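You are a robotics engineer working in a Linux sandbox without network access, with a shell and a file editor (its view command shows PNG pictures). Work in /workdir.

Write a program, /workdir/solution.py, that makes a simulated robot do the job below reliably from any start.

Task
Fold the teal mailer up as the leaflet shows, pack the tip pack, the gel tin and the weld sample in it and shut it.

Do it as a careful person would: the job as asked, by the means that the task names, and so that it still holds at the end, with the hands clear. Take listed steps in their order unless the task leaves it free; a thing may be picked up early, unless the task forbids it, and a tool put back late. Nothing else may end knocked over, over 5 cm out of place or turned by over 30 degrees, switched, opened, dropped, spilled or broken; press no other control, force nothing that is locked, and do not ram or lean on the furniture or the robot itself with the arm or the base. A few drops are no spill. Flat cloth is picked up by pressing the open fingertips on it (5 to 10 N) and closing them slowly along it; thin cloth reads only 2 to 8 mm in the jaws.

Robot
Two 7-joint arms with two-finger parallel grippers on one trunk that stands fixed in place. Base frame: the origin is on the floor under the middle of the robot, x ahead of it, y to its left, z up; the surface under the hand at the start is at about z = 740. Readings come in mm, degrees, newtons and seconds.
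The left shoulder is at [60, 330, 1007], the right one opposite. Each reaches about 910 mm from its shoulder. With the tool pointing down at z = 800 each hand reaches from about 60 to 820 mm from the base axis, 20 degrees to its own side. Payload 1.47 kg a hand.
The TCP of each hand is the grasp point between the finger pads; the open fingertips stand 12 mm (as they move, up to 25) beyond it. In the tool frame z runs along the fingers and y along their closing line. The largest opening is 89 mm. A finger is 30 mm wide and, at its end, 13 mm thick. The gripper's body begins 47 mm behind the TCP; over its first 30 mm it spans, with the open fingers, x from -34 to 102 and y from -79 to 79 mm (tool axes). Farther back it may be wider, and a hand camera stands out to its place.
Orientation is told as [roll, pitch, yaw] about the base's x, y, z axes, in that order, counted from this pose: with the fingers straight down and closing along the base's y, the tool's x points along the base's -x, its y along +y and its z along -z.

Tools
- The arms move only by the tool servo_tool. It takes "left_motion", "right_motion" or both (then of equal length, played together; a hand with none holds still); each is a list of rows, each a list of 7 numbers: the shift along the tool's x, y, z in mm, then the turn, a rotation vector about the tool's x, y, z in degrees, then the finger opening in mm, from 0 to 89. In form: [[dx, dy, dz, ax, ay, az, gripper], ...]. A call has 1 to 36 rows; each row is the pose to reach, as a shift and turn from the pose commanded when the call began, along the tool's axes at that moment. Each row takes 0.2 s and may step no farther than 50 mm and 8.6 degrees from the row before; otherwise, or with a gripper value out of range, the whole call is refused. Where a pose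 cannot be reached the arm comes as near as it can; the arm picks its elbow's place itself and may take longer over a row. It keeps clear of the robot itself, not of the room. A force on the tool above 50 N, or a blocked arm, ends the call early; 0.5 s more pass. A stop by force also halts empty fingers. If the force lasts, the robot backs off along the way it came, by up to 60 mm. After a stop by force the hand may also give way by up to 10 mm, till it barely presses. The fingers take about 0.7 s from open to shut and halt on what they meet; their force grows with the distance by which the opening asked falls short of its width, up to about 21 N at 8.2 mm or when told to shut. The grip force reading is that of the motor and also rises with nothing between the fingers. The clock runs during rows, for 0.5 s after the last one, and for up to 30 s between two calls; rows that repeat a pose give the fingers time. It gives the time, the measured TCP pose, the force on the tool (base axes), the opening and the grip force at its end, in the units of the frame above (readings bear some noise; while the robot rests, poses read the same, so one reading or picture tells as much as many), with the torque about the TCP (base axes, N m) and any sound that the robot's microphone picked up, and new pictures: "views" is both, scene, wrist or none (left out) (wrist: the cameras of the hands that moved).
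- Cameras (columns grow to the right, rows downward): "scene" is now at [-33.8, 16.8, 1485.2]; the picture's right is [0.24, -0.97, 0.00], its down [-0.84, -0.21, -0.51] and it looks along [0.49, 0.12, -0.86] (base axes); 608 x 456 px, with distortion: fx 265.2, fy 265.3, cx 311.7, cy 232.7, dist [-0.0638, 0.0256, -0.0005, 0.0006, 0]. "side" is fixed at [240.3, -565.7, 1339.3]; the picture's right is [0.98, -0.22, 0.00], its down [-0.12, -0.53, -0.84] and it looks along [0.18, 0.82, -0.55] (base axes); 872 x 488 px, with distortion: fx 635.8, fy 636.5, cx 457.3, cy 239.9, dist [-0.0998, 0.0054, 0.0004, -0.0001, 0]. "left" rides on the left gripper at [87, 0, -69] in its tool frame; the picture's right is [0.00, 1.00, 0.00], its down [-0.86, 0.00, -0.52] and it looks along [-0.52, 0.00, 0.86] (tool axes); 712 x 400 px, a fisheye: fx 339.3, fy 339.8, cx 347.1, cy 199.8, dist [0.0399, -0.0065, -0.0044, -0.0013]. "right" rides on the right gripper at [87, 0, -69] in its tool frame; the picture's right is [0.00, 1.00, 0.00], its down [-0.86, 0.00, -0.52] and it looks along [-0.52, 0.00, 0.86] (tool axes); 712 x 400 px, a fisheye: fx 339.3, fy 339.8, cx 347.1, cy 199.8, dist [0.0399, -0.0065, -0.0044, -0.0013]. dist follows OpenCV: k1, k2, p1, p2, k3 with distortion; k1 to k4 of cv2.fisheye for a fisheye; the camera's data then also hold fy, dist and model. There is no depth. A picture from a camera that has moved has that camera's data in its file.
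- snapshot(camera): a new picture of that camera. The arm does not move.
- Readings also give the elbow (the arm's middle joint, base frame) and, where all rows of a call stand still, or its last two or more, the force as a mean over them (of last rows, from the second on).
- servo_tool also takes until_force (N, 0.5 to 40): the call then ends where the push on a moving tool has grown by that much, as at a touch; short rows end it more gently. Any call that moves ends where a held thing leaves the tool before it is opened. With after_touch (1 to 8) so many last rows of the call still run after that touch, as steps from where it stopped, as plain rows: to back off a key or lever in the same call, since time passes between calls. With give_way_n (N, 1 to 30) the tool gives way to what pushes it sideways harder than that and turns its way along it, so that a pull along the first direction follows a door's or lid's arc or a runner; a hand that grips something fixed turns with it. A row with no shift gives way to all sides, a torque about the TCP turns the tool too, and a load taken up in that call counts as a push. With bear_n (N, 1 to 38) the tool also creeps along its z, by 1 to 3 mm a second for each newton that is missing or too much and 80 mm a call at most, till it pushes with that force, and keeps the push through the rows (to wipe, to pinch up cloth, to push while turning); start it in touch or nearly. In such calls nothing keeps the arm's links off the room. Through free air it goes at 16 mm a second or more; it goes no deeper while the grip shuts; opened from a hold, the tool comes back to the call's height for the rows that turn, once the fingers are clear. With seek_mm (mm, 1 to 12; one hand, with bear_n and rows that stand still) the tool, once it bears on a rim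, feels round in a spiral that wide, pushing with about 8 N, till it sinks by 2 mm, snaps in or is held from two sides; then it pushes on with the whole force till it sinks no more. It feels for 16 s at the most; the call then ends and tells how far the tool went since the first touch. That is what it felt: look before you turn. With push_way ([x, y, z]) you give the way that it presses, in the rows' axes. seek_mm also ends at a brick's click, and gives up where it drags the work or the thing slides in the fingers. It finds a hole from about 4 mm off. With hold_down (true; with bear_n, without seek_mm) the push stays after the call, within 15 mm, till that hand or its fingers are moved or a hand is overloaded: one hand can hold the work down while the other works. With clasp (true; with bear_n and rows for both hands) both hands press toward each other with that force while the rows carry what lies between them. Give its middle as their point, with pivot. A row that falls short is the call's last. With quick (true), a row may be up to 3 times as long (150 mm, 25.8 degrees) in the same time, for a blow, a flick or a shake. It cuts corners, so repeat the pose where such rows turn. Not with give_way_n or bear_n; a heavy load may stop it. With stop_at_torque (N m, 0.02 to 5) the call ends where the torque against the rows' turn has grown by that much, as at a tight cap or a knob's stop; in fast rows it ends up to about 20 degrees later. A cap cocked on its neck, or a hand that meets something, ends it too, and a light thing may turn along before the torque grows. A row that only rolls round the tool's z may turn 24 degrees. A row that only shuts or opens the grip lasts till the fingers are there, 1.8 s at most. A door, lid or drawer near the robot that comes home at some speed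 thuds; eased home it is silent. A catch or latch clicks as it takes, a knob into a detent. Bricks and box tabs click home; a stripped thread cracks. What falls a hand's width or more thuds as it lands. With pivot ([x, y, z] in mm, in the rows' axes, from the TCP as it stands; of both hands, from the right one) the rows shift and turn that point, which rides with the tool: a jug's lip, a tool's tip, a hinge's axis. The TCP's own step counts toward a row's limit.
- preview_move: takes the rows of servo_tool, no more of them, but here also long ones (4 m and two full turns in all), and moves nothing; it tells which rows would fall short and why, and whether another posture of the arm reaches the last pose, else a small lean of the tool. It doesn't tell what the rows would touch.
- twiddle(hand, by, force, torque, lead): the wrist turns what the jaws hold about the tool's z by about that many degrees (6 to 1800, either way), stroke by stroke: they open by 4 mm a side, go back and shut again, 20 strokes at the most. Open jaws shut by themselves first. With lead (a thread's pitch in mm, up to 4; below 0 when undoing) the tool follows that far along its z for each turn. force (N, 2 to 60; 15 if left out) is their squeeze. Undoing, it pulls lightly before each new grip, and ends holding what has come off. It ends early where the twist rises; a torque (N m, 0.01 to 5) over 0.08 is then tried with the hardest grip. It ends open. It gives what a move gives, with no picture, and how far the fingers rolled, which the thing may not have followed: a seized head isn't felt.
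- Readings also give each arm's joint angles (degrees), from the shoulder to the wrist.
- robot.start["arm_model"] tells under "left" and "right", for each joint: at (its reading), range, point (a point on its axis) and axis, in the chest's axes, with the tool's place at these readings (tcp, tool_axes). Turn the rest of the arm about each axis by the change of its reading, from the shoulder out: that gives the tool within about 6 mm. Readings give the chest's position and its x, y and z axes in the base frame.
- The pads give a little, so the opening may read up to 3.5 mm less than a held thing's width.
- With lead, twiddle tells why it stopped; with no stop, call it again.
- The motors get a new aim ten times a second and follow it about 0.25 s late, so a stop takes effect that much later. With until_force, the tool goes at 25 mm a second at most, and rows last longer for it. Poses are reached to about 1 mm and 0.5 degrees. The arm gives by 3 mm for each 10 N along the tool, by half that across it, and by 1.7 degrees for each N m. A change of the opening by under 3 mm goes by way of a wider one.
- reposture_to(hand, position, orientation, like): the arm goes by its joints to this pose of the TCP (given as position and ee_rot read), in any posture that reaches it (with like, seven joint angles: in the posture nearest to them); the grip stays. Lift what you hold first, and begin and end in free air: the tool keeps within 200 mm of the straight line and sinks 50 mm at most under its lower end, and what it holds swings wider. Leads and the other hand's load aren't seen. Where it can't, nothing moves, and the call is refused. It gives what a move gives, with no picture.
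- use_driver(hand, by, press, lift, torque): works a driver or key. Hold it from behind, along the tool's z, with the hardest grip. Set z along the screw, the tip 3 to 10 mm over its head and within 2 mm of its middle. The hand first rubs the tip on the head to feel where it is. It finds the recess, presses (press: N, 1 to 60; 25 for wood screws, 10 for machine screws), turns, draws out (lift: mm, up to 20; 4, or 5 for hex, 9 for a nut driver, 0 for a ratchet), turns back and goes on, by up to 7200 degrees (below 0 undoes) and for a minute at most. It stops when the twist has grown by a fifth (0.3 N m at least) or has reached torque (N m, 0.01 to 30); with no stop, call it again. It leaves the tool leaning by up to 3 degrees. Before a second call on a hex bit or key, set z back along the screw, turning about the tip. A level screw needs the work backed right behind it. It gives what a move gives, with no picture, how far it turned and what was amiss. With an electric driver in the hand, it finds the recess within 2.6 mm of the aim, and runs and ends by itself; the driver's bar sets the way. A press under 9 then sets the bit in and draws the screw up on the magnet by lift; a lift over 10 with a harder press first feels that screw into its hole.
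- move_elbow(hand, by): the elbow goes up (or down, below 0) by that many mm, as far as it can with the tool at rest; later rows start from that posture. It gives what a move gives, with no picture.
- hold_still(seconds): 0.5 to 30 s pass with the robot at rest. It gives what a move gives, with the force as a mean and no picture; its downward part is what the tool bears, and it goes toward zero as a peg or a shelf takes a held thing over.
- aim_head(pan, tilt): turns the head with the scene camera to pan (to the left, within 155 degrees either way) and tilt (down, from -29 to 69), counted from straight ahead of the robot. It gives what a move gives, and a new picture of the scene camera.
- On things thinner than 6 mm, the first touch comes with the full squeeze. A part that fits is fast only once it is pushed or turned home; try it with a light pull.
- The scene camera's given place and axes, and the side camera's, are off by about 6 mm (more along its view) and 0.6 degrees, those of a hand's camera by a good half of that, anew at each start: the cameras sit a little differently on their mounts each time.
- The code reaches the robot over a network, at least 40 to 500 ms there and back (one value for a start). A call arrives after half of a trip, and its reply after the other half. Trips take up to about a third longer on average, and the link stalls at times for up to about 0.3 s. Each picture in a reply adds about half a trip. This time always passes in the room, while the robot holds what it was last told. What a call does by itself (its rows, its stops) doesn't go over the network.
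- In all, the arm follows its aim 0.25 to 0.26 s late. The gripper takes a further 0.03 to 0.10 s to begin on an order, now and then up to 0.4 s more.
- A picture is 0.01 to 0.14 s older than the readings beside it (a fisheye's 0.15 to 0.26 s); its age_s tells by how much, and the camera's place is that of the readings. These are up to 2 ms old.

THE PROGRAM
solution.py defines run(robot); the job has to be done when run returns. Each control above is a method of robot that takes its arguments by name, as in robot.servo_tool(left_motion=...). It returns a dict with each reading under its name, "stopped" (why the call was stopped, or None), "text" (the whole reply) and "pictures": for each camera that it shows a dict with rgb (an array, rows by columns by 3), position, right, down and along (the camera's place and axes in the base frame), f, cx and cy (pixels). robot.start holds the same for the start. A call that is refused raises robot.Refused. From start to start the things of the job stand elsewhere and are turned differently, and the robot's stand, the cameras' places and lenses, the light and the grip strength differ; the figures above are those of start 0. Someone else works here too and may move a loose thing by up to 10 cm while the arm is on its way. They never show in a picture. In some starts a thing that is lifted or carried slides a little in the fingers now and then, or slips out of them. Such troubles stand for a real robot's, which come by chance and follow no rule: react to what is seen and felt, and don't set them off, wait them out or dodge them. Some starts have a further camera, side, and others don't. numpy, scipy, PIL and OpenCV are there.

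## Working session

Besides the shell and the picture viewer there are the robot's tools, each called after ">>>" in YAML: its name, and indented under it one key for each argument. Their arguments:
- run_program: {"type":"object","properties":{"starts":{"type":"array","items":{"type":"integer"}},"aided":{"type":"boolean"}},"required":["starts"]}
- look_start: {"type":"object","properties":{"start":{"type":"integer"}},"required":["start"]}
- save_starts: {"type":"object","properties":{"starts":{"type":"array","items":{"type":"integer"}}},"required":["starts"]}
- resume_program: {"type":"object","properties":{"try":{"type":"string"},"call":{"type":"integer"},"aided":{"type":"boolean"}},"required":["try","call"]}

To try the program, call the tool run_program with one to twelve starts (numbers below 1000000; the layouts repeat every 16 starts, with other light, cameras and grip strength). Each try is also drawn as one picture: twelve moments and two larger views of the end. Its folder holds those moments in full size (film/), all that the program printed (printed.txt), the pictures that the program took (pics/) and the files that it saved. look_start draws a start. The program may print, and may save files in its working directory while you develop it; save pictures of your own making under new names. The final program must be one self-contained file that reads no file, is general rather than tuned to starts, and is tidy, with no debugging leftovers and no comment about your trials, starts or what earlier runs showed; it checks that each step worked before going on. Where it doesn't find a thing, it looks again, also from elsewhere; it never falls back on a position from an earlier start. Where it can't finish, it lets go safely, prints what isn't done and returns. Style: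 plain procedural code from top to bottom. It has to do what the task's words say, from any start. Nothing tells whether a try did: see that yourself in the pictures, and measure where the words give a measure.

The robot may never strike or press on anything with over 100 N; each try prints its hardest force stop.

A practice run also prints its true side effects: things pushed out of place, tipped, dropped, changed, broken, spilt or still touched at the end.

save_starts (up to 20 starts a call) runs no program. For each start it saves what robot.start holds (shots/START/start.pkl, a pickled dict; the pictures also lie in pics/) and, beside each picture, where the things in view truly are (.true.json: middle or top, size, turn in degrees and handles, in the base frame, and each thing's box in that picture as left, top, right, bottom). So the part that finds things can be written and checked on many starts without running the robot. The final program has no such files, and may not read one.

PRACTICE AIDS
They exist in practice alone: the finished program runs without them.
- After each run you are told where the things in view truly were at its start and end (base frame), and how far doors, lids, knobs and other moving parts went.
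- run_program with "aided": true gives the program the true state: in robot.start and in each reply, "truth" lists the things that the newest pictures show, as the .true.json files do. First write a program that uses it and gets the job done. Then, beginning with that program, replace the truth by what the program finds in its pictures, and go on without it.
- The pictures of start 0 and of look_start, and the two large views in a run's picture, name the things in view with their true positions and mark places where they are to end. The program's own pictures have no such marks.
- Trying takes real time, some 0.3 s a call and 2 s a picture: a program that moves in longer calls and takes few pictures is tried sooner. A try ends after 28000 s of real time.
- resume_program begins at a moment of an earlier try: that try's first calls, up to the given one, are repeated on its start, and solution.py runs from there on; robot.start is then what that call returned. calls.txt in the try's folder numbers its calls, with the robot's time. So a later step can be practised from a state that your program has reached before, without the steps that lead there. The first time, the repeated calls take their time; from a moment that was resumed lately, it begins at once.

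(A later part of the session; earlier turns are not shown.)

View /workdir/tmp/a.png

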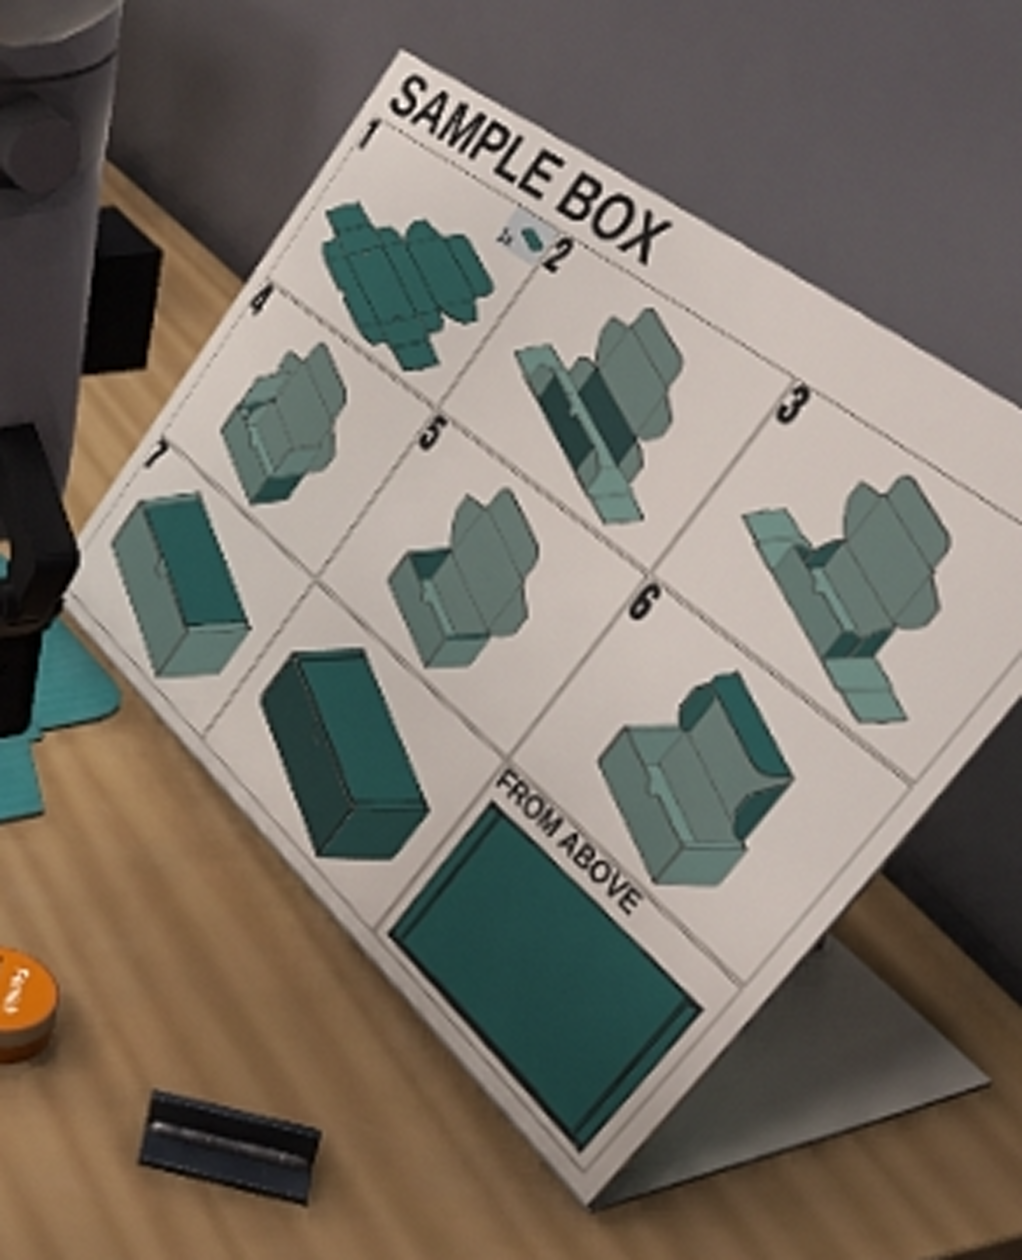

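View /workdir/tmp/b.png

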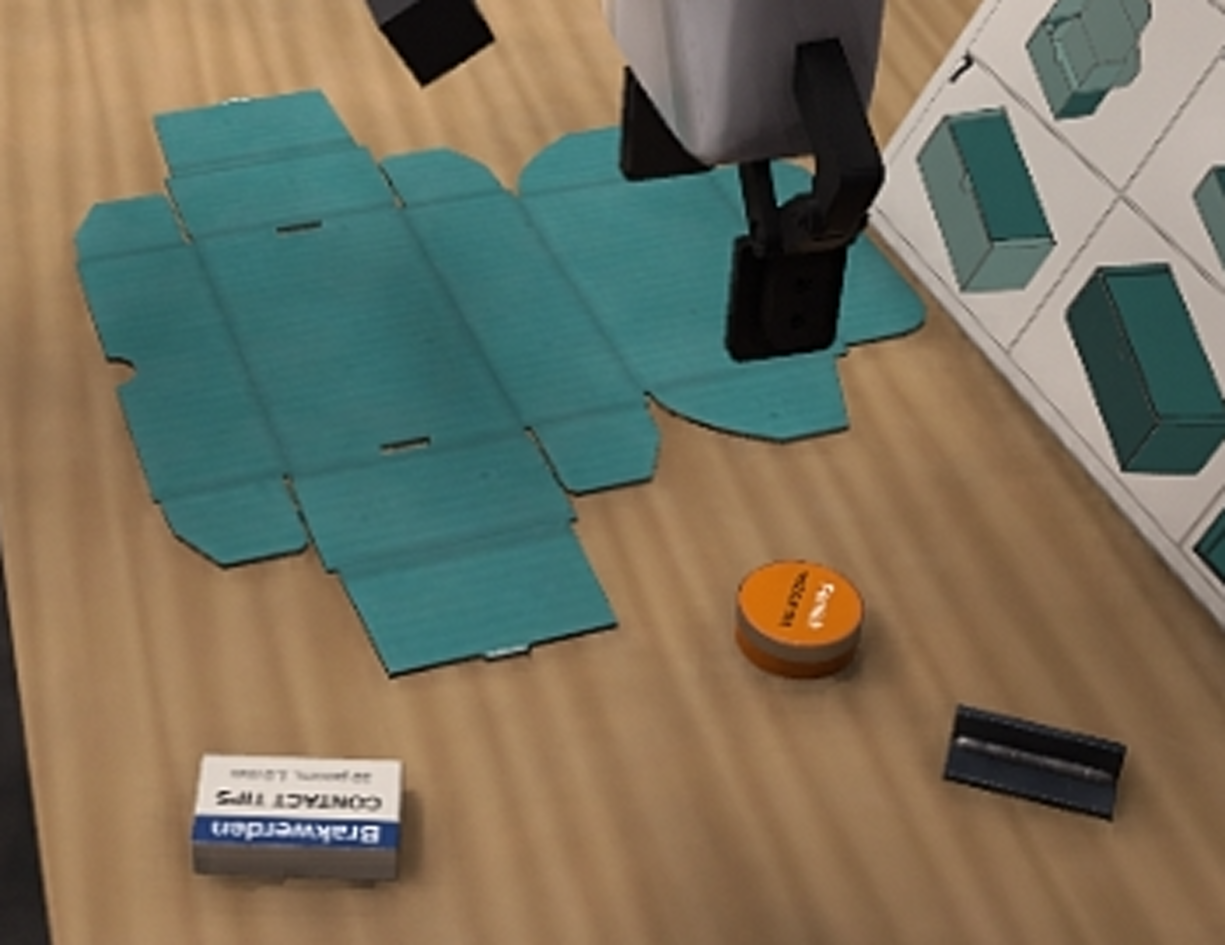

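View /workdir/tmp/c.png

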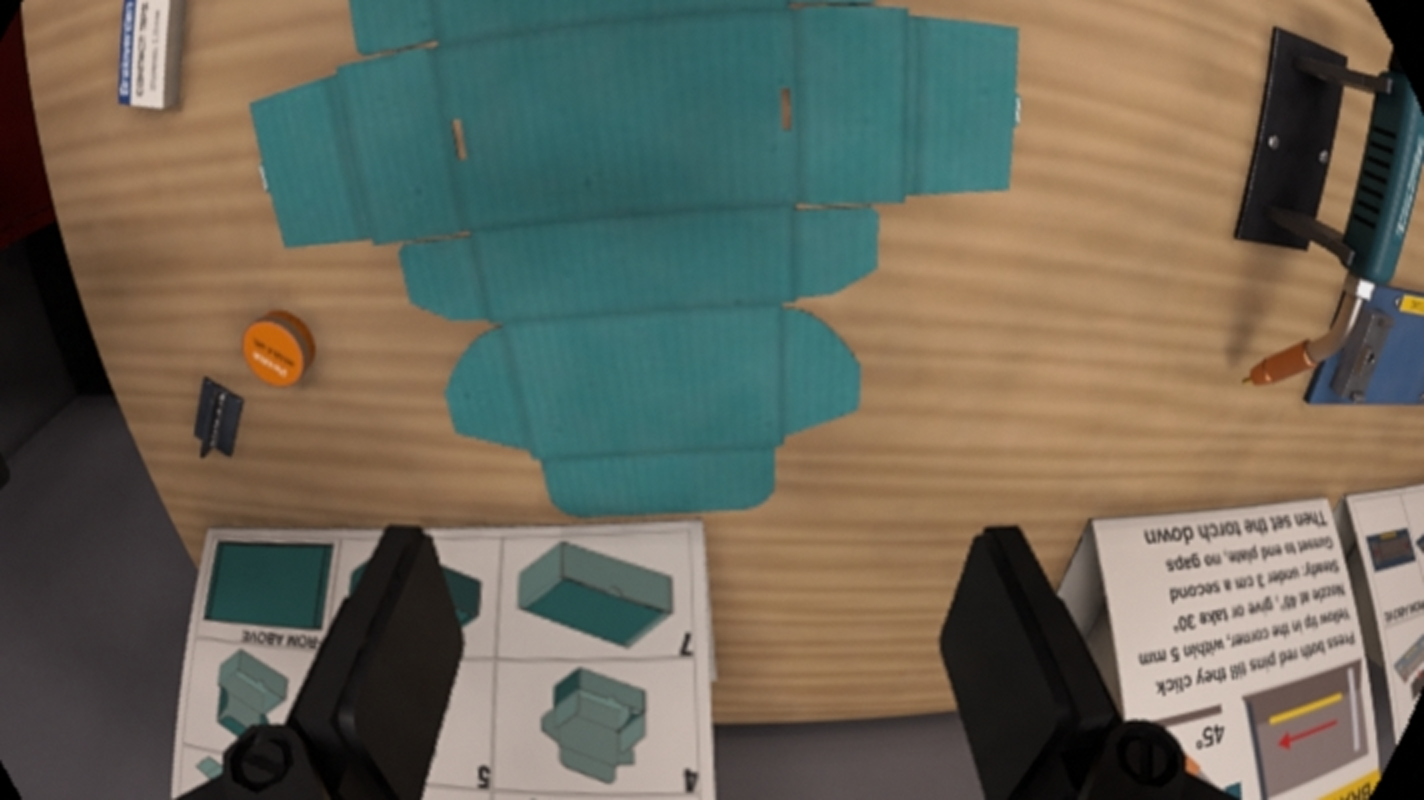

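```bash
cd /workdir; python3 - <<'E'
import cv2,numpy as np,pickle
for g in range(2):
    ims=[]
    for s in range(g*8,g*8+8):
        im=cv2.imread(f'shots/{s}/pics/000_scene.png')[:380]
        cv2.putText(im,str(s),(10,30),0,1,(0,255,255),2)
        ims.append(im)
    ims.append(ims[0]*0)
    cv2.imwrite(f'tmp/m{g}.png',np.vstack([np.hstack(ims[i*3:i*3+3]) for i in range(3)]))
for s in range(16):
    d=pickle.load(open(f'shots/{s}/start.pkl','rb'))
    print(s,d['left_position'],d['left_ee_rot'],d['right_position'],d['right_ee_rot'],d['chest position'],d['head pan, tilt'],list(d['pictures']),d['arm_model']['left']['point'][0],d['arm_model']['right']['point'][0], d['left_joint angles'],d['right_joint angles'])
E
```

```text
0 [441.8, 274.1, 1033.4] [0.0, 0.0, 0.0] [460.4, -49.5, 973.5] [0.0, 0.0, 0.0] [-0.1, 0.0, 1006.9] [13.8, 59.4] ['scene', 'right', 'left', 'side'] [60.0, 330.0, 0.0] [60.0, -330.0, 0.0] [55.5, -24.4, -39.5, 123.8, -15.7, 76.0, -157.5] [27.6, 3.5, 7.6, 111.8, -0.5, 64.7, -144.6]
1 [446.2, 122.8, 1027.9] [0.0, 0.0, 0.0] [493.6, -271.8, 1009.3] [0.0, 0.0, 0.0] [-0.1, 0.1, 1006.8] [-7.9, 58.9] ['scene', 'right', 'left', 'side'] [60.0, 330.0, 0.0] [60.0, -330.0, 0.0] [40.8, -7.9, -11.8, 115.3, -1.7, 72.4, -150.3] [74.0, -16.4, -60.0, 117.8, -15.0, 71.2, -160.1]
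2 [426.9, 179.1, 1007.9] [0.0, 0.0, 0.0] [426.1, -180.9, 1018.2] [0.0, 0.0, 0.0] [0.1, 0.1, 1007.0] [-5.0, 60.8] ['scene', 'right', 'left', 'side'] [60.0, 330.0, 0.0] [60.0, -330.0, 0.0] [38.8, -15.9, -14.7, 126.0, -4.3, 69.4, -153.9] [81.8, -26.9, -50.0, 124.0, -21.1, 75.0, -139.3]
3 [437.4, 151.6, 993.0] [0.0, 0.0, 0.0] [417.4, -200.2, 1053.8] [0.0, -0.1, 0.0] [-0.1, -0.1, 1007.0] [-6.2, 58.0] ['scene', 'right', 'left', 'side'] [60.0, 330.0, 0.0] [60.0, -330.0, 0.0] [39.5, -11.2, -13.2, 124.2, -2.8, 66.7, -152.3] [80.7, -31.7, -47.2, 121.0, -22.9, 82.4, -138.7]
4 [453.0, 94.9, 978.8] [0.0, 0.0, 0.0] [595.2, -292.9, 981.0] [0.0, 0.0, 0.0] [0.1, -0.1, 1007.1] [-5.0, 56.3] ['scene', 'right', 'left', 'side'] [60.0, 330.0, 0.0] [60.0, -330.0, 0.0] [27.1, -2.6, 3.7, 117.9, 0.2, 64.7, -149.2] [-58.3, 39.3, 82.6, 97.0, -39.7, 79.9, -149.6]
5 [371.8, 275.7, 1082.4] [0.0, 0.1, 0.0] [449.4, -110.4, 1003.5] [0.0, 0.0, 0.0] [0.1, 0.0, 1007.0] [12.5, 56.9] ['scene', 'right', 'left', 'side'] [60.0, 330.0, 0.0] [60.0, -330.0, 0.0] [52.4, -37.8, -29.4, 126.0, -17.5, 88.2, -150.9] [29.0, -5.5, 0.4, 117.0, 0.0, 68.5, -150.6]
6 [386.8, 253.9, 1059.6] [0.0, 0.0, 0.0] [450.4, -106.8, 1022.1] [0.0, 0.0, 0.0] [-0.0, -0.2, 1007.1] [14.0, 61.4] ['scene', 'right', 'left', 'side'] [60.0, 330.0, 0.0] [60.0, -330.0, 0.0] [66.6, -38.9, -38.5, 126.9, -23.1, 85.7, -143.3] [29.1, -5.5, 0.6, 114.0, 0.1, 71.5, -150.3]
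7 [445.9, 293.9, 1038.6] [0.0, 0.0, 0.0] [446.5, -121.4, 1029.4] [0.0, 0.0, 0.0] [-0.1, -0.0, 1006.9] [9.9, 55.7] ['scene', 'right', 'left', 'side'] [60.0, 330.0, 0.0] [60.0, -330.0, 0.0] [70.6, -32.5, -51.5, 121.9, -25.2, 80.7, -151.7] [42.6, -7.9, -13.3, 115.0, -1.9, 72.7, -150.1]
8 [418.1, 332.2, 1014.2] [0.0, 0.0, 0.0] [455.0, -84.7, 1049.6] [0.0, 0.0, 0.0] [0.0, -0.1, 1007.0] [19.2, 55.8] ['scene', 'right', 'left', 'side'] [60.0, 330.0, 0.0] [60.0, -330.0, 0.0] [-58.5, -36.4, 46.1, 130.4, 25.9, 77.9, 155.6] [27.6, -2.9, 4.1, 106.6, 0.2, 76.3, -148.4]
9 [454.3, 379.1, 1020.7] [0.0, -0.1, 0.0] [387.1, -59.9, 1050.3] [0.0, 0.0, 0.0] [-0.1, 0.2, 1007.0] [14.0, 62.0] ['scene', 'right', 'left', 'side'] [60.0, 330.0, 0.0] [60.0, -330.0, 0.0] [-59.6, -23.3, 44.8, 123.7, 16.9, 73.9, 158.0] [38.0, -10.7, 1.4, 114.7, 0.3, 76.0, -140.7]
10 [591.4, 203.5, 985.4] [0.0, 0.0, 0.1] [563.1, -274.6, 998.5] [0.0, -0.1, 0.0] [-0.0, -0.1, 1007.1] [7.6, 50.2] ['scene', 'right', 'left', 'side'] [60.0, 330.0, 0.0] [60.0, -330.0, 0.0] [-24.0, 18.4, 43.6, 96.0, -13.3, 70.9, -157.5] [115.0, -37.5, -89.0, 102.5, -38.1, 80.6, -146.5]
11 [424.0, 185.7, 1049.7] [0.0, 0.0, 0.0] [586.4, -267.6, 972.4] [0.0, 0.0, 0.0] [-0.1, -0.0, 1006.9] [10.3, 64.8] ['scene', 'right', 'left', 'side'] [60.0, 330.0, 0.0] [60.0, -330.0, 0.0] [39.0, -17.7, -14.9, 120.7, -4.6, 76.5, -154.1] [-57.3, 39.5, 83.6, 99.6, -40.2, 78.5, -146.1]
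12 [483.4, 226.5, 981.0] [0.0, 0.0, 0.0] [471.9, -132.3, 1017.3] [0.0, 0.0, 0.0] [0.4, -0.1, 1007.0] [2.0, 59.6] ['scene', 'right', 'left', 'side'] [60.0, 330.0, 0.0] [60.0, -330.0, 0.0] [93.6, -25.5, -70.5, 121.0, -25.5, 70.1, -145.7] [22.7, -4.0, 2.9, 113.1, 0.2, 70.9, -154.5]
13 [382.0, 357.4, 1075.1] [0.0, 0.0, 0.1] [383.5, -79.7, 1082.5] [0.0, 0.0, 0.0] [-0.0, -0.1, 1007.2] [20.0, 63.0] ['scene', 'right', 'left', 'side'] [60.0, 330.0, 0.0] [60.0, -330.0, 0.0] [56.9, -45.4, -40.5, 125.4, -27.5, 92.1, -155.0] [43.7, -13.6, -5.2, 112.2, -1.2, 81.4, -141.2]
14 [539.6, 322.3, 977.5] [0.0, 0.0, 0.1] [441.7, -138.1, 1002.2] [0.0, 0.0, 0.0] [-0.2, -0.0, 1007.0] [11.7, 59.6] ['scene', 'right', 'left', 'side'] [60.0, 330.0, 0.0] [60.0, -330.0, 0.0] [103.7, -44.4, -81.7, 110.2, -44.5, 81.2, -146.2] [64.1, -11.5, -34.8, 121.1, -7.0, 68.5, -147.5]
15 [450.5, 455.7, 983.7] [0.0, 0.0, 0.0] [390.4, -32.6, 1048.7] [0.0, 0.0, 0.0] [0.1, 0.0, 1006.9] [20.1, 59.2] ['scene', 'right', 'left', 'side'] [60.0, 330.0, 0.0] [60.0, -330.0, 0.0] [-69.5, -18.0, 46.9, 126.4, 14.2, 66.8, 150.3] [38.2, -6.8, 3.6, 111.0, 0.4, 75.8, -138.4]
```

View /workdir/tmp/m0.png

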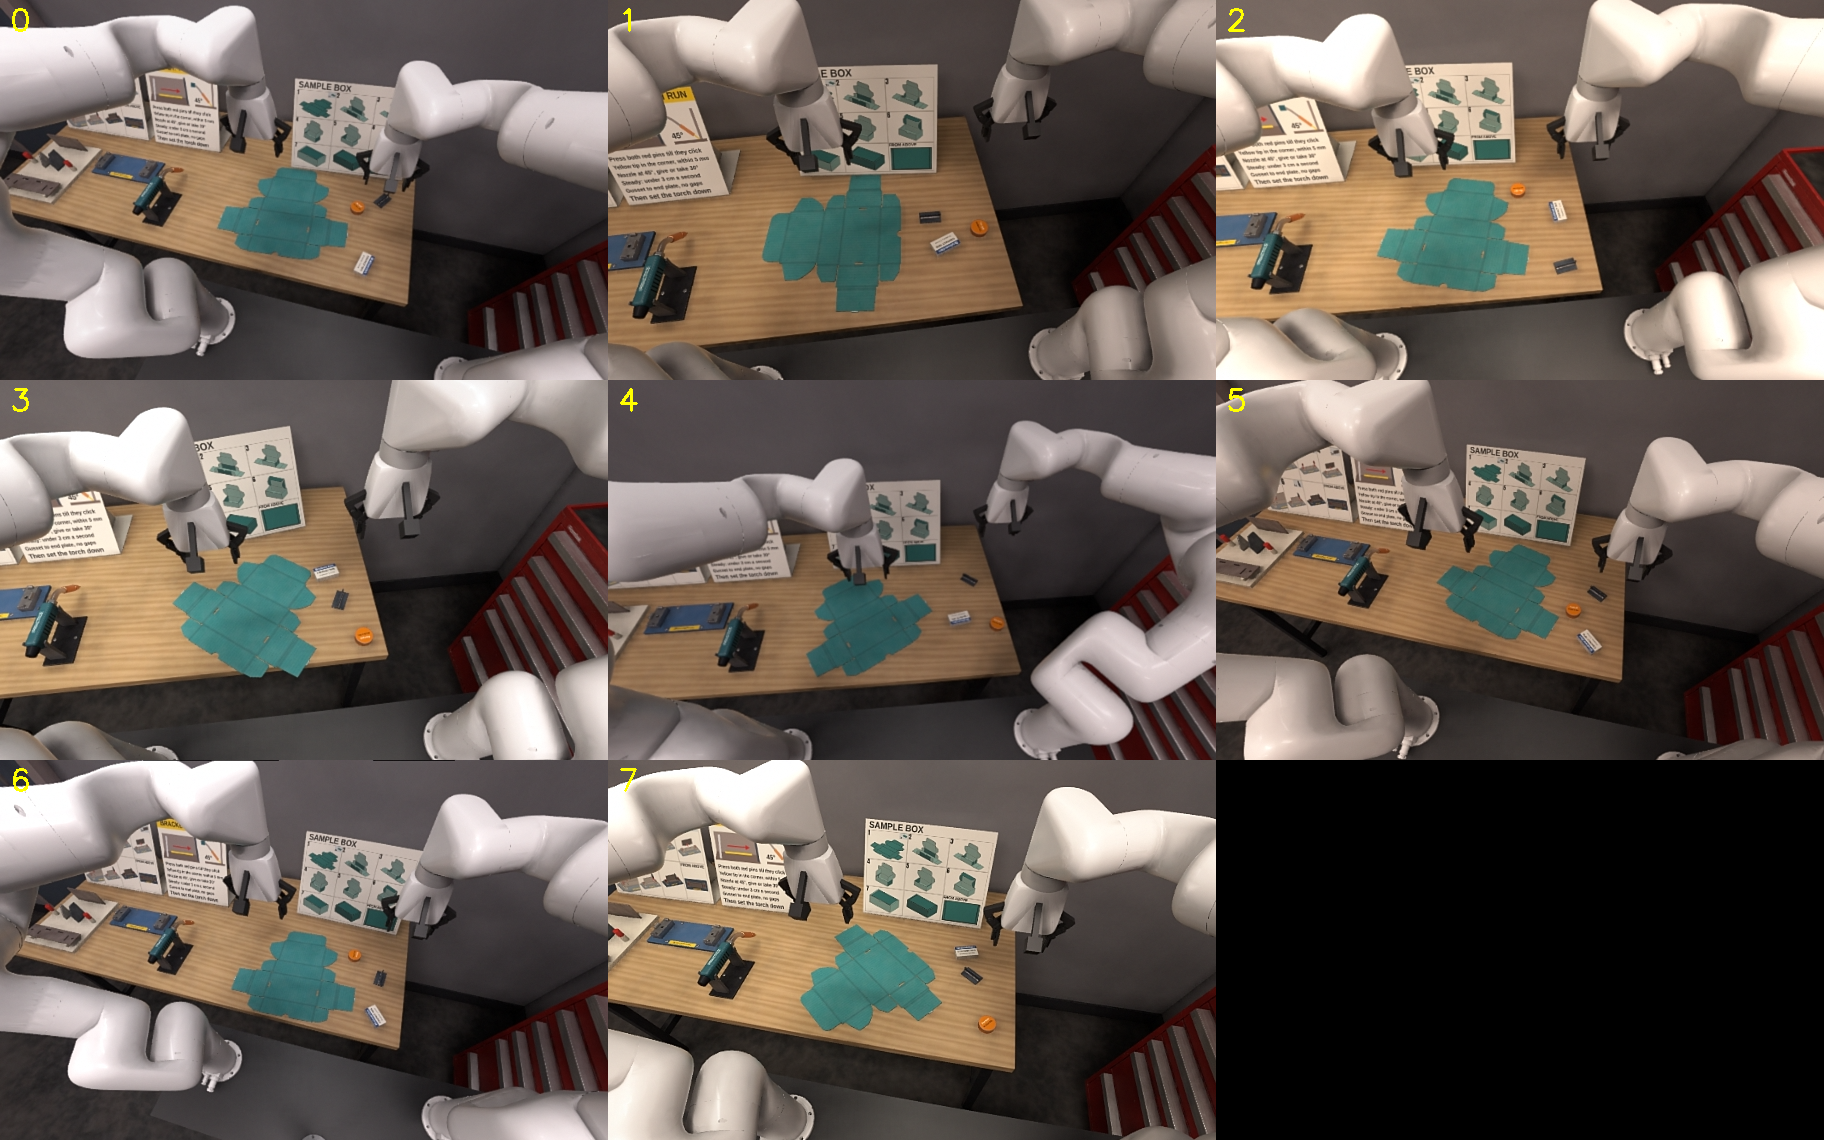

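View /workdir/tmp/m1.png

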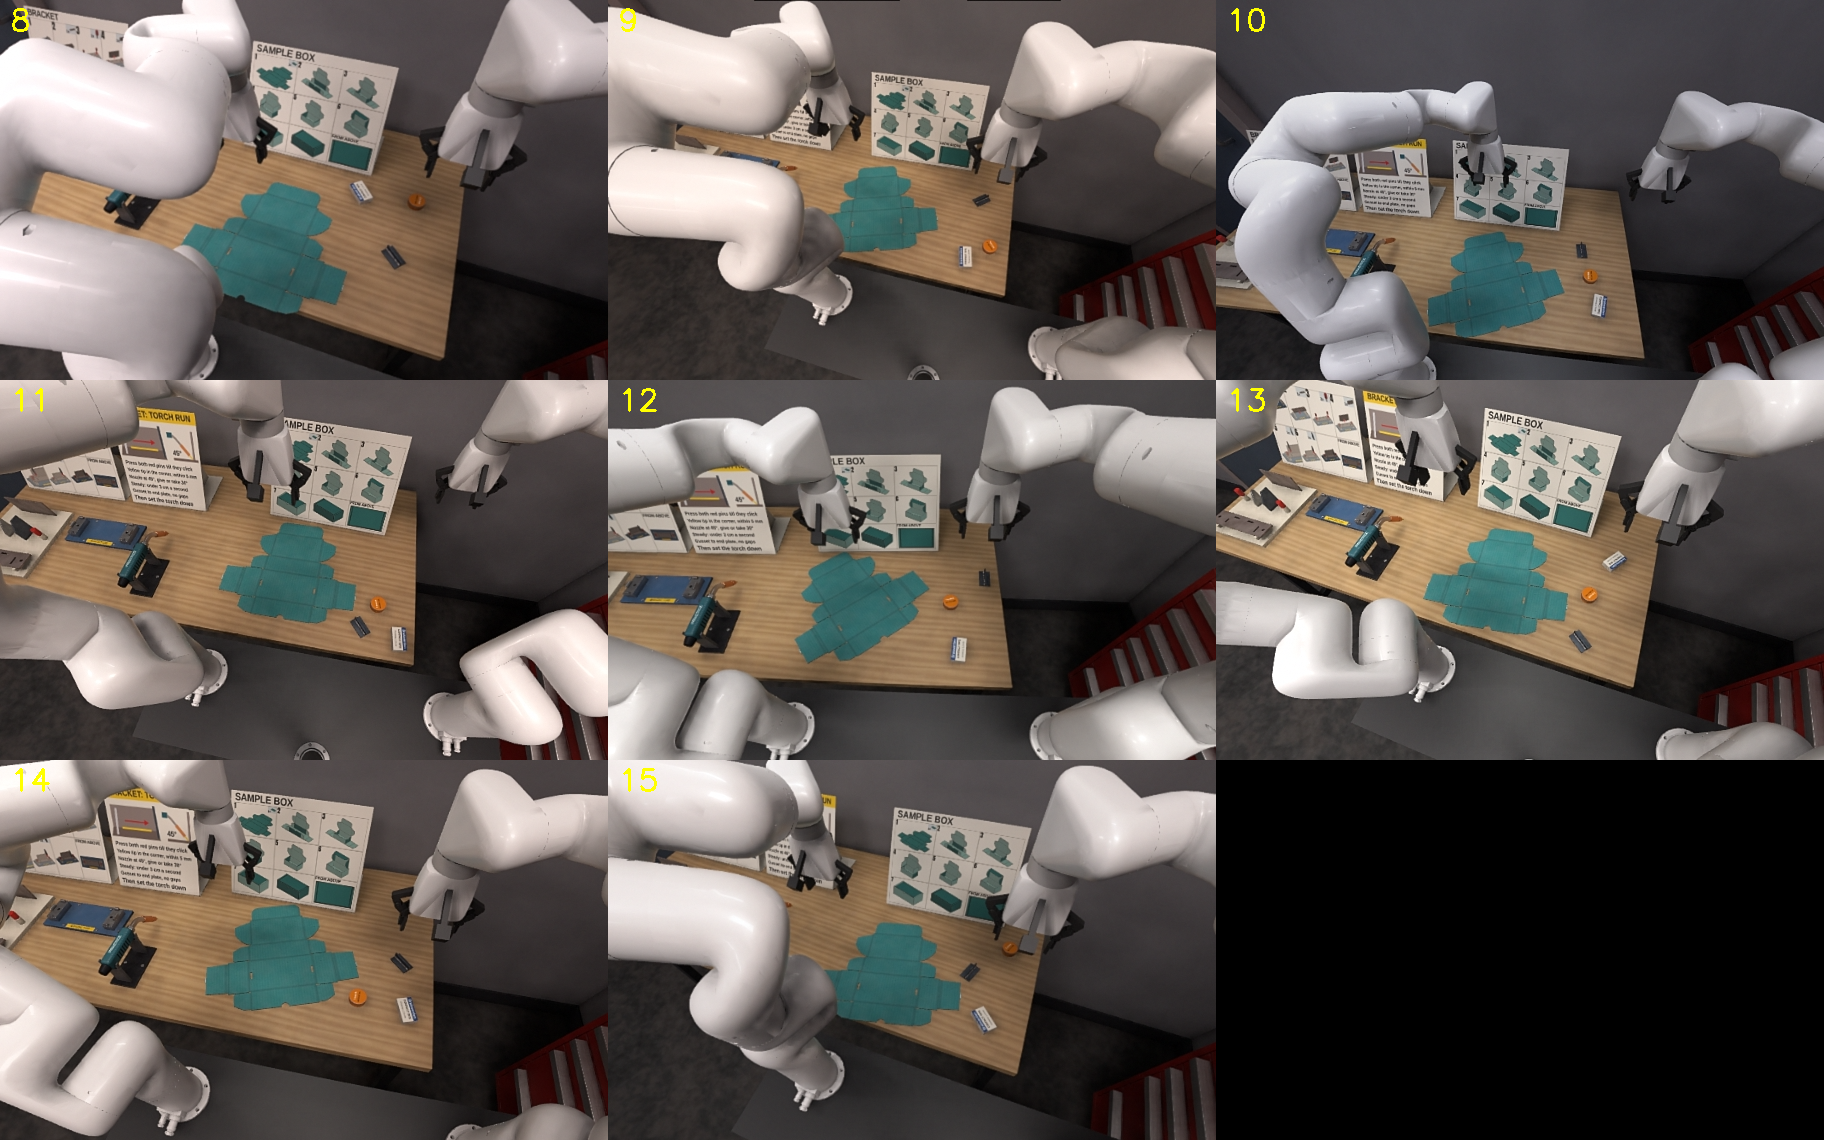

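```bash
cd /workdir; python3 - <<'E'
import json,glob,numpy as np,collections
D=collections.defaultdict(lambda:collections.defaultdict(list))
other=collections.defaultdict(list)
for s in range(16):
    T={}
    for f in glob.glob(f'/workdir/shots/{s}/pics/*.true.json'):
        for t in json.load(open(f))['things']: T[t['name']]=t
    m=T['teal mailer']; c=np.array(m['centre']); 
    a=np.array(T['teal mailer right wall top']['centre'])-np.array(T['teal mailer left wall top']['centre']) if 'teal mailer left wall top' in T else None
    yaw=np.arctan2(a[1],a[0]) if a is not None else np.radians(m['yaw'])
    R=np.array([[np.cos(yaw),np.sin(yaw),0],[-np.sin(yaw),np.cos(yaw),0],[0,0,1]])
    for n,t in T.items():
        if 'moves' in t and 'mailer' in n:
            D[n]['c'].append(R@(np.array(t['centre'])-c)); D[n]['p'].append(R@(np.array(t['pivot'])-c)); D[n]['a'].append(R@np.array(t['axis'])); D[n]['so'].append(t['shut_open']+[t['now']])
            if 'handles' in t: D[n]['h'].append(R@(np.array(t['handles'][0])-c))
        elif 'mailer' not in n: other[n].append(s)
for n in sorted(D):
    print(n,len(D[n]['c']),{k:np.round(np.mean(v,0),1).tolist() for k,v in D[n].items()}, np.round(np.std(D[n]['p'],0),1))
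print(other)
E
```

```text
Traceback (most recent call last):
  File "<stdin>", line 9, in <module>
KeyError: 'teal mailer right wall top'
```

```bash
cd /workdir; python3 - <<'E'
import json,glob,numpy as np,collections
D=collections.defaultdict(lambda:collections.defaultdict(list))
other=collections.defaultdict(list)
for s in range(16):
    T={}
    for f in glob.glob(f'/workdir/shots/{s}/pics/*.true.json'):
        for t in json.load(open(f))['things']: T[t['name']]=t
    m=T['teal mailer']; c=np.array(m['centre']); 
    yaw=np.radians(m['yaw'])
    R=np.array([[np.cos(yaw),np.sin(yaw),0],[-np.sin(yaw),np.cos(yaw),0],[0,0,1]])
    for n,t in T.items():
        if 'moves' in t and 'mailer' in n:
            D[n]['c'].append(R@(np.array(t['centre'])-c)); D[n]['p'].append(R@(np.array(t['pivot'])-c)); D[n]['a'].append(R@np.array(t['axis'])); D[n]['so'].append(t['shut_open']+[t['now']])
            if 'handles' in t: D[n]['h'].append(R@(np.array(t['handles'][0])-c))
        elif 'mailer' not in n: other[n].append(s)
for n in sorted(D):
    print(n,len(D[n]['c']),{k:np.round(np.mean(v,0),1).tolist() for k,v in D[n].items()}, np.round(np.std(D[n]['p'],0),1))
print(other)
E
```

```text
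teal mailer back wall 16 {'c': [-0.2, 80.5, 0.0], 'p': [-0.0, 51.3, 0.0], 'a': [1.0, 0.0, 0.0], 'so': [90.0, 0.0, 0.0]} [0.4 0.4 0. ]
teal mailer front wall 11 {'c': [0.2, -80.4, 0.0], 'p': [0.1, -51.7, 0.0], 'a': [-1.0, -0.0, 0.0], 'so': [90.0, 0.0, 0.0]} [0.7 0.3 0. ]
teal mailer left back ear 15 {'c': [-112.6, 78.9, 0.0], 'p': [-89.9, 80.8, 0.0], 'a': [-0.0, 1.0, 0.0], 'so': [90.0, 0.0, 0.0], 'h': [-129.4, 74.9, 0.0]} [0.5 0.7 0. ]
teal mailer left front ear 7 {'c': [-112.6, -79.3, 0.0], 'p': [-90.0, -81.3, 0.0], 'a': [0.0, 1.0, 0.0], 'so': [90.0, 0.0, 0.0], 'h': [-129.4, -75.3, 0.0]} [0.7 0.8 0. ]
teal mailer left inner wall 9 {'c': [-186.4, -0.0, 0.0], 'p': [-158.1, -0.3, 0.0], 'a': [0.0, 1.0, 0.0], 'so': [90.0, 0.0, 0.0], 'h': [-207.1, -0.4, 0.0]} [0.4 1.  0. ]
teal mailer left lid wing 10 {'c': [-103.1, 159.5, 0.0], 'p': [-82.1, 157.4, 0.0], 'a': [-0.0, 1.0, 0.0], 'so': [90.0, 0.0, 0.0], 'h': [-123.0, 169.6, 0.0]} [0.8 0.6 0. ]
teal mailer left outer wall 15 {'c': [-122.5, -0.4, 0.0], 'p': [-93.3, -0.3, 0.0], 'a': [-0.0, 1.0, 0.0], 'so': [90.0, 0.0, 0.0]} [0.5 0.5 0. ]
teal mailer left wall top 12 {'c': [-155.0, -0.3, 0.0], 'p': [-151.2, -0.5, 0.0], 'a': [-0.0, 1.0, 0.0], 'so': [90.0, 0.0, 0.0]} [0.5 0.8 0. ]
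teal mailer lid 14 {'c': [-0.3, 159.4, 0.0], 'p': [-0.2, 109.4, 0.0], 'a': [1.0, 0.0, 0.0], 'so': [90.0, 0.0, 0.0]} [0.6 0.3 0. ]
teal mailer right back ear 13 {'c': [112.2, 79.2, 0.0], 'p': [89.5, 81.2, 0.0], 'a': [0.0, -1.0, 0.0], 'so': [90.0, 0.0, 0.0], 'h': [129.1, 75.4, 0.0]} [0.5 0.6 0. ]
teal mailer right front ear 5 {'c': [112.6, -78.9, 0.0], 'p': [90.0, -81.2, 0.0], 'a': [0.0, -1.0, 0.0], 'so': [90.0, 0.0, 0.0], 'h': [129.6, -75.0, 0.0]} [0.7 0.4 0. ]
teal mailer right inner wall 9 {'c': [186.2, 0.1, 0.0], 'p': [158.1, -0.0, 0.0], 'a': [0.0, -1.0, 0.0], 'so': [90.0, 0.0, 0.0], 'h': [207.2, 0.4, 0.0]} [0.5 1.  0. ]
teal mailer right lid wing 11 {'c': [102.6, 160.0, 0.0], 'p': [81.6, 157.9, 0.0], 'a': [0.0, -1.0, 0.0], 'so': [90.0, 0.0, 0.0], 'h': [122.4, 170.1, 0.0]} [0.8 0.7 0. ]
teal mailer right outer wall 10 {'c': [122.4, 0.0, 0.0], 'p': [93.2, 0.1, 0.0], 'a': [-0.0, -1.0, 0.0], 'so': [90.0, 0.0, 0.0]} [0.4 0.7 0. ]
teal mailer right wall top 7 {'c': [154.8, 0.5, 0.0], 'p': [151.0, 0.3, 0.0], 'a': [0.0, -1.0, 0.0], 'so': [90.0, 0.0, 0.0]} [0.4 0.8 0. ]
teal mailer tuck flap 9 {'c': [-0.0, 234.4, 0.0], 'p': [0.0, 208.9, 0.0], 'a': [1.0, 0.0, 0.0], 'so': [90.0, 0.0, 0.0], 'h': [0.0, 252.0, 0.0]} [0.9 0.3 0. ]
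defaultdict(<class 'list'>, {'tip pack': [0, 1, 2, 3, 4, 5, 6, 7, 8, 9, 10, 11, 12, 13, 14, 15], 'gel tin': [0, 1, 2, 3, 4, 5, 6, 7, 8, 9, 10, 11, 12, 13, 14, 15], 'weld sample': [0, 1, 2, 3, 4, 5, 6, 7, 8, 9, 10, 11, 12, 13, 14, 15], 'leaflet': [10, 14], 'practice torch': [15]})
```

```bash
mkdir -p /workdir/dev && cd /workdir && cat > dev/lib.py <<'E'
import numpy as np, cv2, pickle, time
from scipy.spatial.transform import Rotation as Rot
np.set_printoptions(precision=1, suppress=True, linewidth=200)
R0 = np.diag([-1., 1., -1.])
HANDS = ('left', 'right')
S = {}
def rot_of(rpy): return Rot.from_euler('xyz', rpy, degrees=True).as_matrix() @ R0
def rpy_of(R): return Rot.from_matrix(R @ R0).as_euler('xyz', degrees=True)
def turn(axis, deg):
    a = np.array(axis, float); return Rot.from_rotvec(a / np.linalg.norm(a) * np.radians(deg)).as_matrix()
def meas(h): r = S['r']; return np.array(r[h + '_position']), rot_of(r[h + '_ee_rot'])
def init(robot):
    S['robot'] = robot; S['r'] = robot.start; S['n'] = 0; S['truth'] = {}
    for h in HANDS:
        S[h] = meas(h) + (min(89., robot.start[h + '_grip_width']),)
    note(robot.start)
def note(r):
    if 'left_position' in r: S['r'] = r
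    for t in r.get('truth', []) or []: S['truth'][t['name']] = t
    return r
def rows_between(a, b, n):
    rv = Rot.from_matrix(a[1].T @ b[1]).as_rotvec()
    return [(a[0] + (b[0] - a[0]) * k / n, a[1] @ Rot.from_rotvec(rv * k / n).as_matrix(), a[2] + (b[2] - a[2]) * k / n) for k in range(1, n + 1)]
def move(left=None, right=None, step=40., astep=8., **kw):
    ways = {h: (w if isinstance(w, list) else [w]) for h, w in zip(HANDS, (left, right)) if w is not None}
    m = max(len(w) for w in ways.values())
    last = {h: S[h] for h in ways}; rows = {h: [] for h in ways}
    for i in range(m):
        nxt = {}
        for h, w in ways.items():
            q = w[min(i, len(w) - 1)]
            nxt[h] = (np.array(q[0], float) if q[0] is not None else last[h][0], q[1] if q[1] is not None else last[h][1], q[2] if q[2] is not None else last[h][2])
        n = max(max(np.linalg.norm(nxt[h][0] - last[h][0]) / step, np.degrees(Rot.from_matrix(last[h][1].T @ nxt[h][1]).magnitude()) / astep) for h in ways)
        n = max(1, int(np.ceil(n - 1e-6)))
        for h in ways: rows[h] += rows_between(last[h], nxt[h], n)
        last = nxt
    total = len(next(iter(rows.values())))
    for s in range(0, total, 36):
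        args = {}
        for h in ways:
            p, R, _ = S[h]
            args[h + '_motion'] = [[*(R.T @ (q[0] - p)).tolist(), *Rot.from_matrix(R.T @ q[1]).as_rotvec(degrees=True).tolist(), float(np.clip(q[2], 0, 89))] for q in rows[h][s:s + 36]]
        r = note(S['robot'].servo_tool(**args, **kw)); S['n'] += 1
        for h in ways:
            S[h] = rows[h][s:s + 36][-1]
            p, R = meas(h)
            err = np.linalg.norm(p - S[h][0]); aerr = np.degrees(Rot.from_matrix(R.T @ S[h][1]).magnitude())
            if r['stopped'] or err > 8 or aerr > 4 or 'bear_n' in kw:
                if not ('until_force' in kw or 'bear_n' in kw): print('  !!', h, 'err', round(err, 1), round(aerr, 1), r['stopped'], extra(r))
                S[h] = (p, R, S[h][2])
        if r['stopped']: break
    return r
def extra(r):
    skip = ('clock', 'left_', 'right_', 'chest', 'head')
    return ' | '.join(l for l in r['text'].split('\n') if not l.startswith(skip))
def repose(h, p, R, like=None):
    kw = {} if like is None else {'like': list(like)}
    r = note(S['robot'].reposture_to(hand=h, position=[float(x) for x in p], orientation=rpy_of(R).tolist(), **kw))
    S[h] = meas(h) + (S[h][2],)
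    return r
def snap(cam, name=None):
    r = note(S['robot'].snapshot(camera=cam)); pic = r['pictures'][cam]
    if name: pickle.dump(pic, open(name + '.pkl', 'wb'))
    return pic
def show(tag, h):
    r = S['r']; print(tag, h, 'p', np.array(r[h + '_position']), 'rot', r[h + '_ee_rot'], 'F', r[h + '_contact_force'], 'g', r[h + '_grip_width'], 'q', np.round(r[h + '_joint angles']).astype(int), extra(r))
def angles(tag='', cams=('side',)):
    S['truth'] = {}
    for c in cams: snap(c)
    T = S['truth']
    print(tag, {n[12:]: round(t['now']) for n, t in T.items() if 'now' in t and abs(t['now']) > 0.6}, [T['teal mailer'][k] for k in ('centre', 'yaw', 'tilt')] if 'teal mailer' in T else '')
def frame():
    t = S['truth']['teal mailer']
    S['O'] = np.array([t['centre'][0], t['centre'][1], 740.]); S['M'] = turn([0, 0, 1], t['yaw'])
def W(u, v, z): return S['O'] + S['M'] @ np.array([u, v, z], float)
E
cat > dev/e1.py <<'E'
def run(robot):
    init(robot); frame()
    t=time.time()
    print(robot.start.keys())
    D=rot_of([0,0,0])
    # camera straight down over the blank
    Rc=turn([0,1,0],31)@D
    for i,(u,v) in enumerate([(0,60),(-100,0),(0,170)]):
        c=W(u,v,260)
        move(left=(c-Rc@np.array([87,0,-69]),Rc,89)); show('look','left')
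        snap('left',f'blank{i}')
    move(left=([480,120,950],turn([0,1,0],-35)@D,89)); show('leaf','left'); snap('left','leaf')
    move(left=([400,400,900],D,0),right=([330,30,800],D,0))
    r=move(right=([330,30,750],D,0),until_force=4,step=5); show('touch','right'); print(r['text'])
    snap('side'); snap('right')
    for g in (20,40,60,89):
        move(right=([330,30,775],D,g)); move(right=[([330,30,775],D,g)]*3)
        r=move(right=([330,30,740],D,g),until_force=4,step=2); show('touch','right')
    snap('side')
    print(time.time()-t)
E
cat > mk.sh <<'E'
#!/bin/bash
cd /workdir; cat dev/lib.py "${@/#/dev/}" > solution.py; python3 -m py_compile solution.py
E
chmod +x mk.sh; ./mk.sh e1.py
```

```text
(no output)
```

>>> run_program:
  starts: [0]
  aided: true

```text
start 0: the program ran to its end; ended at 40 s after 25 calls; force stops 0; side effects: none; picture: runs/002_start0/film.png
truly, at the start (base frame, mm): teal mailer middle [403.0, 233.0, 741.0], turned -86.0 degrees; tip pack middle [325.0, -50.0, 748.0], turned 165.0 degrees; teal mailer inside top [407.0, 234.0, 743.0], turned -86.0 degrees; gel tin middle [529.0, 3.0, 749.0], turned -124.0 degrees; weld sample middle [588.0, -79.0, 749.0], turned 147.0 degrees; teal mailer right inner wall middle [416.0, 48.0, 741.0], turned to -0.0 degrees (shut 90.0, open 0.0); teal mailer right wall top middle [414.0, 79.0, 741.0], turned to -0.0 degrees (shut 90.0, open 0.0); teal mailer right outer wall middle [412.0, 111.0, 741.0], turned to -0.0 degrees (shut 90.0, open 0.0); teal mailer right back ear middle [490.0, 127.0, 741.0], turned to 0.0 degrees (shut 90.0, open 0.0); teal mailer back wall middle [483.0, 239.0, 741.0], turned to -0.0 degrees (shut 90.0, open 0.0); teal mailer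 left back ear middle [474.0, 351.0, 741.0], turned to 0.0 degrees (shut 90.0, open 0.0); teal mailer left outer wall middle [394.0, 356.0, 741.0], turned to -0.0 degrees (shut 90.0, open 0.0); teal mailer right front ear middle [332.0, 116.0, 741.0], turned to -0.0 degrees (shut 90.0, open 0.0); teal mailer lid middle [562.0, 245.0, 741.0], turned to -0.0 degrees (shut 90.0, open 0.0); teal mailer left wall top middle [392.0, 388.0, 741.0], turned to -0.0 degrees (shut 90.0, open 0.0); teal mailer front wall middle [323.0, 228.0, 741.0], turned to 0.0 degrees (shut 90.0, open 0.0)
truly, at the end (base frame, mm): teal mailer middle [403.0, 233.0, 741.0], turned -86.0 degrees; tip pack middle [325.0, -50.0, 748.0], turned 165.0 degrees; teal mailer inside top [407.0, 234.0, 743.0], turned -86.0 degrees; gel tin middle [529.0, 3.0, 749.0], turned -124.0 degrees; weld sample middle [588.0, -79.0, 749.0], turned 147.0 degrees; teal mailer right front ear middle [332.0, 116.0, 741.0], turned to -0.0 degrees (shut 90.0, open 0.0); teal mailer right inner wall middle [416.0, 48.0, 741.0], turned to -0.0 degrees (shut 90.0, open 0.0); teal mailer right wall top middle [414.0, 79.0, 741.0], turned to -0.0 degrees (shut 90.0, open 0.0); teal mailer right outer wall middle [412.0, 111.0, 741.0], turned to -0.0 degrees (shut 90.0, open 0.0); teal mailer left wall top middle [392.0, 388.0, 741.0], turned to -0.0 degrees (shut 90.0, open 0.0); teal mailer left inner wall middle [389.0, 419.0, 741.0], turned to -0.0 degrees (shut 90.0, open 0.0); teal mailer left outer wall middle [394.0, 356.0, 741.0], turned to -0.0 degrees (shut 90.0, open 0.0); teal mailer left back ear middle [474.0, 351.0, 741.0], turned to 0.0 degrees (shut 90.0, open 0.0); teal mailer right back ear middle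 [490.0, 127.0, 741.0], turned to 0.0 degrees (shut 90.0, open 0.0); teal mailer left front ear middle [316.0, 340.0, 741.0], turned to -0.0 degrees (shut 90.0, open 0.0); teal mailer front wall middle [323.0, 228.0, 741.0], turned to 0.0 degrees (shut 90.0, open 0.0)
truly, parts that move: teal mailer right inner wall turns from 90 (shut) to 0 (open) degrees: -0 at the start, -0 to -0 on the way, -0 at the end; teal mailer right wall top turns from 90 (shut) to 0 (open) degrees: -0 at the start, -0 to -0 on the way, -0 at the end; teal mailer right outer wall turns from 90 (shut) to 0 (open) degrees: -0 at the start, -0 to -0 on the way, -0 at the end; teal mailer right back ear turns from 90 (shut) to 0 (open) degrees: 0 at the start, 0 to 0 on the way, 0 at the end; teal mailer back wall turns from 90 (shut) to 0 (open) degrees: -0 at the start, -0 to -0 on the way, -0 at the end; teal mailer left back ear turns from 90 (shut) to 0 (open) degrees: 0 at the start, 0 to 0 on the way, 0 at the end; teal mailer left outer wall turns from 90 (shut) to 0 (open) degrees: -0 at the start, -0 to -0 on the way, -0 at the end; teal mailer right front ear turns from 90 (shut) to 0 (open) degrees: -0 at the start, -0 to -0 on the way, -0 at the end
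 (right hand): the force on the tool changed by as much as was asked; the commanded pose now lies on the row's line, as far along as the tool got
clock: 17.4
left_position: [402.0, 400.3, 900.1]
left_ee_rot: [0.0, -0.1, -0.1]
left_contact_force: [0.4, -0.3, 0.0]
left_ft_torque: [0.03, -0.01, 0.0]
left_grip_width: 0.1
left_grip_force: 15.0
left_joint angles: [31.1, -24.4, -41.4, 146.6, -19.8, 53.7, -175.8]
left_elbow: [6.1, 403.9, 1290.4]
right_position: [330.1, 30.7, 764.6]
right_ee_rot: [-0.2, 0.2, -0.2]
right_contact_force: [-0.1, 0.9, 0.5]
right_ft_torque: [0.0, 0.03, -0.02]
right_grip_width: 0.0
right_grip_force: 15.6
right_joint angles: [38.7, 18.2, 13.9, 132.5, -8.5, 30.3, -120.4]
right_elbow: [163.6, -230.7, 1270.2]
right joints allow a turn about the tool's z of: [340.0, -90.0]
chest position: [-0.1, 0.0, 1006.9]
chest axes: [[1.0, 0.0, 0.0], [0.0, 1.0, 0.0], [0.0, 0.0, 1.0]]
head pan, tilt: [13.8, 59.4]
stopped in row 9 (right hand): the force on the tool changed by as much as was asked; the commanded pose now lies on the row's line, as far along as the tool got
touch right p [329.5  29.2 765.2] rot [0.1, -0.1, 0.3] F [-0.2, -0.6, 0.9] g 20.0 q [  38   18   14  133   -9   30 -121] right joints allow a turn about the tool's z of: [340.0, -90.0] | stopped in row 7 (right hand): the force on the tool changed by as much as was asked; the commanded pose now lies on the row's line, as far along as the tool got
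touch right p [330.1  30.9 764.2] rot [0.1, -0.1, -0.2] F [0.9, -0.8, 0.4] g 40.1 q [  38   18   14  133   -9   30 -120] right joints allow a turn about the tool's z of: [340.0, -90.0] | stopped in row 8 (right hand): the force on the tool changed by as much as was asked; the commanded pose now lies on the row's line, as far along as the tool got
touch right p [329.8  28.9 761.1] rot [0.0, -0.1, -0.2] F [0.7, 0.7, 0.1] g 60.0 q [  38   18   14  133   -9   29 -120] right joints allow a turn about the tool's z of: [340.0, -90.0] | stopped in row 9 (right hand): the force on the tool changed by as much as was asked; the commanded pose now lies on the row's line, as far along as the tool got
touch right p [330.6  29.9 766.4] rot [0.0, -0.1, 0.3] F [0.4, 0.2, 0.2] g 88.7 q [  38   18   15  133   -9   30 -120] right joints allow a turn about the tool's z of: [340.0, -90.0] | stopped in row 7 (right hand): the force on the tool changed by as much as was asked; the commanded pose now lies on the row's line, as far along as the tool got
58.575400829315186
```

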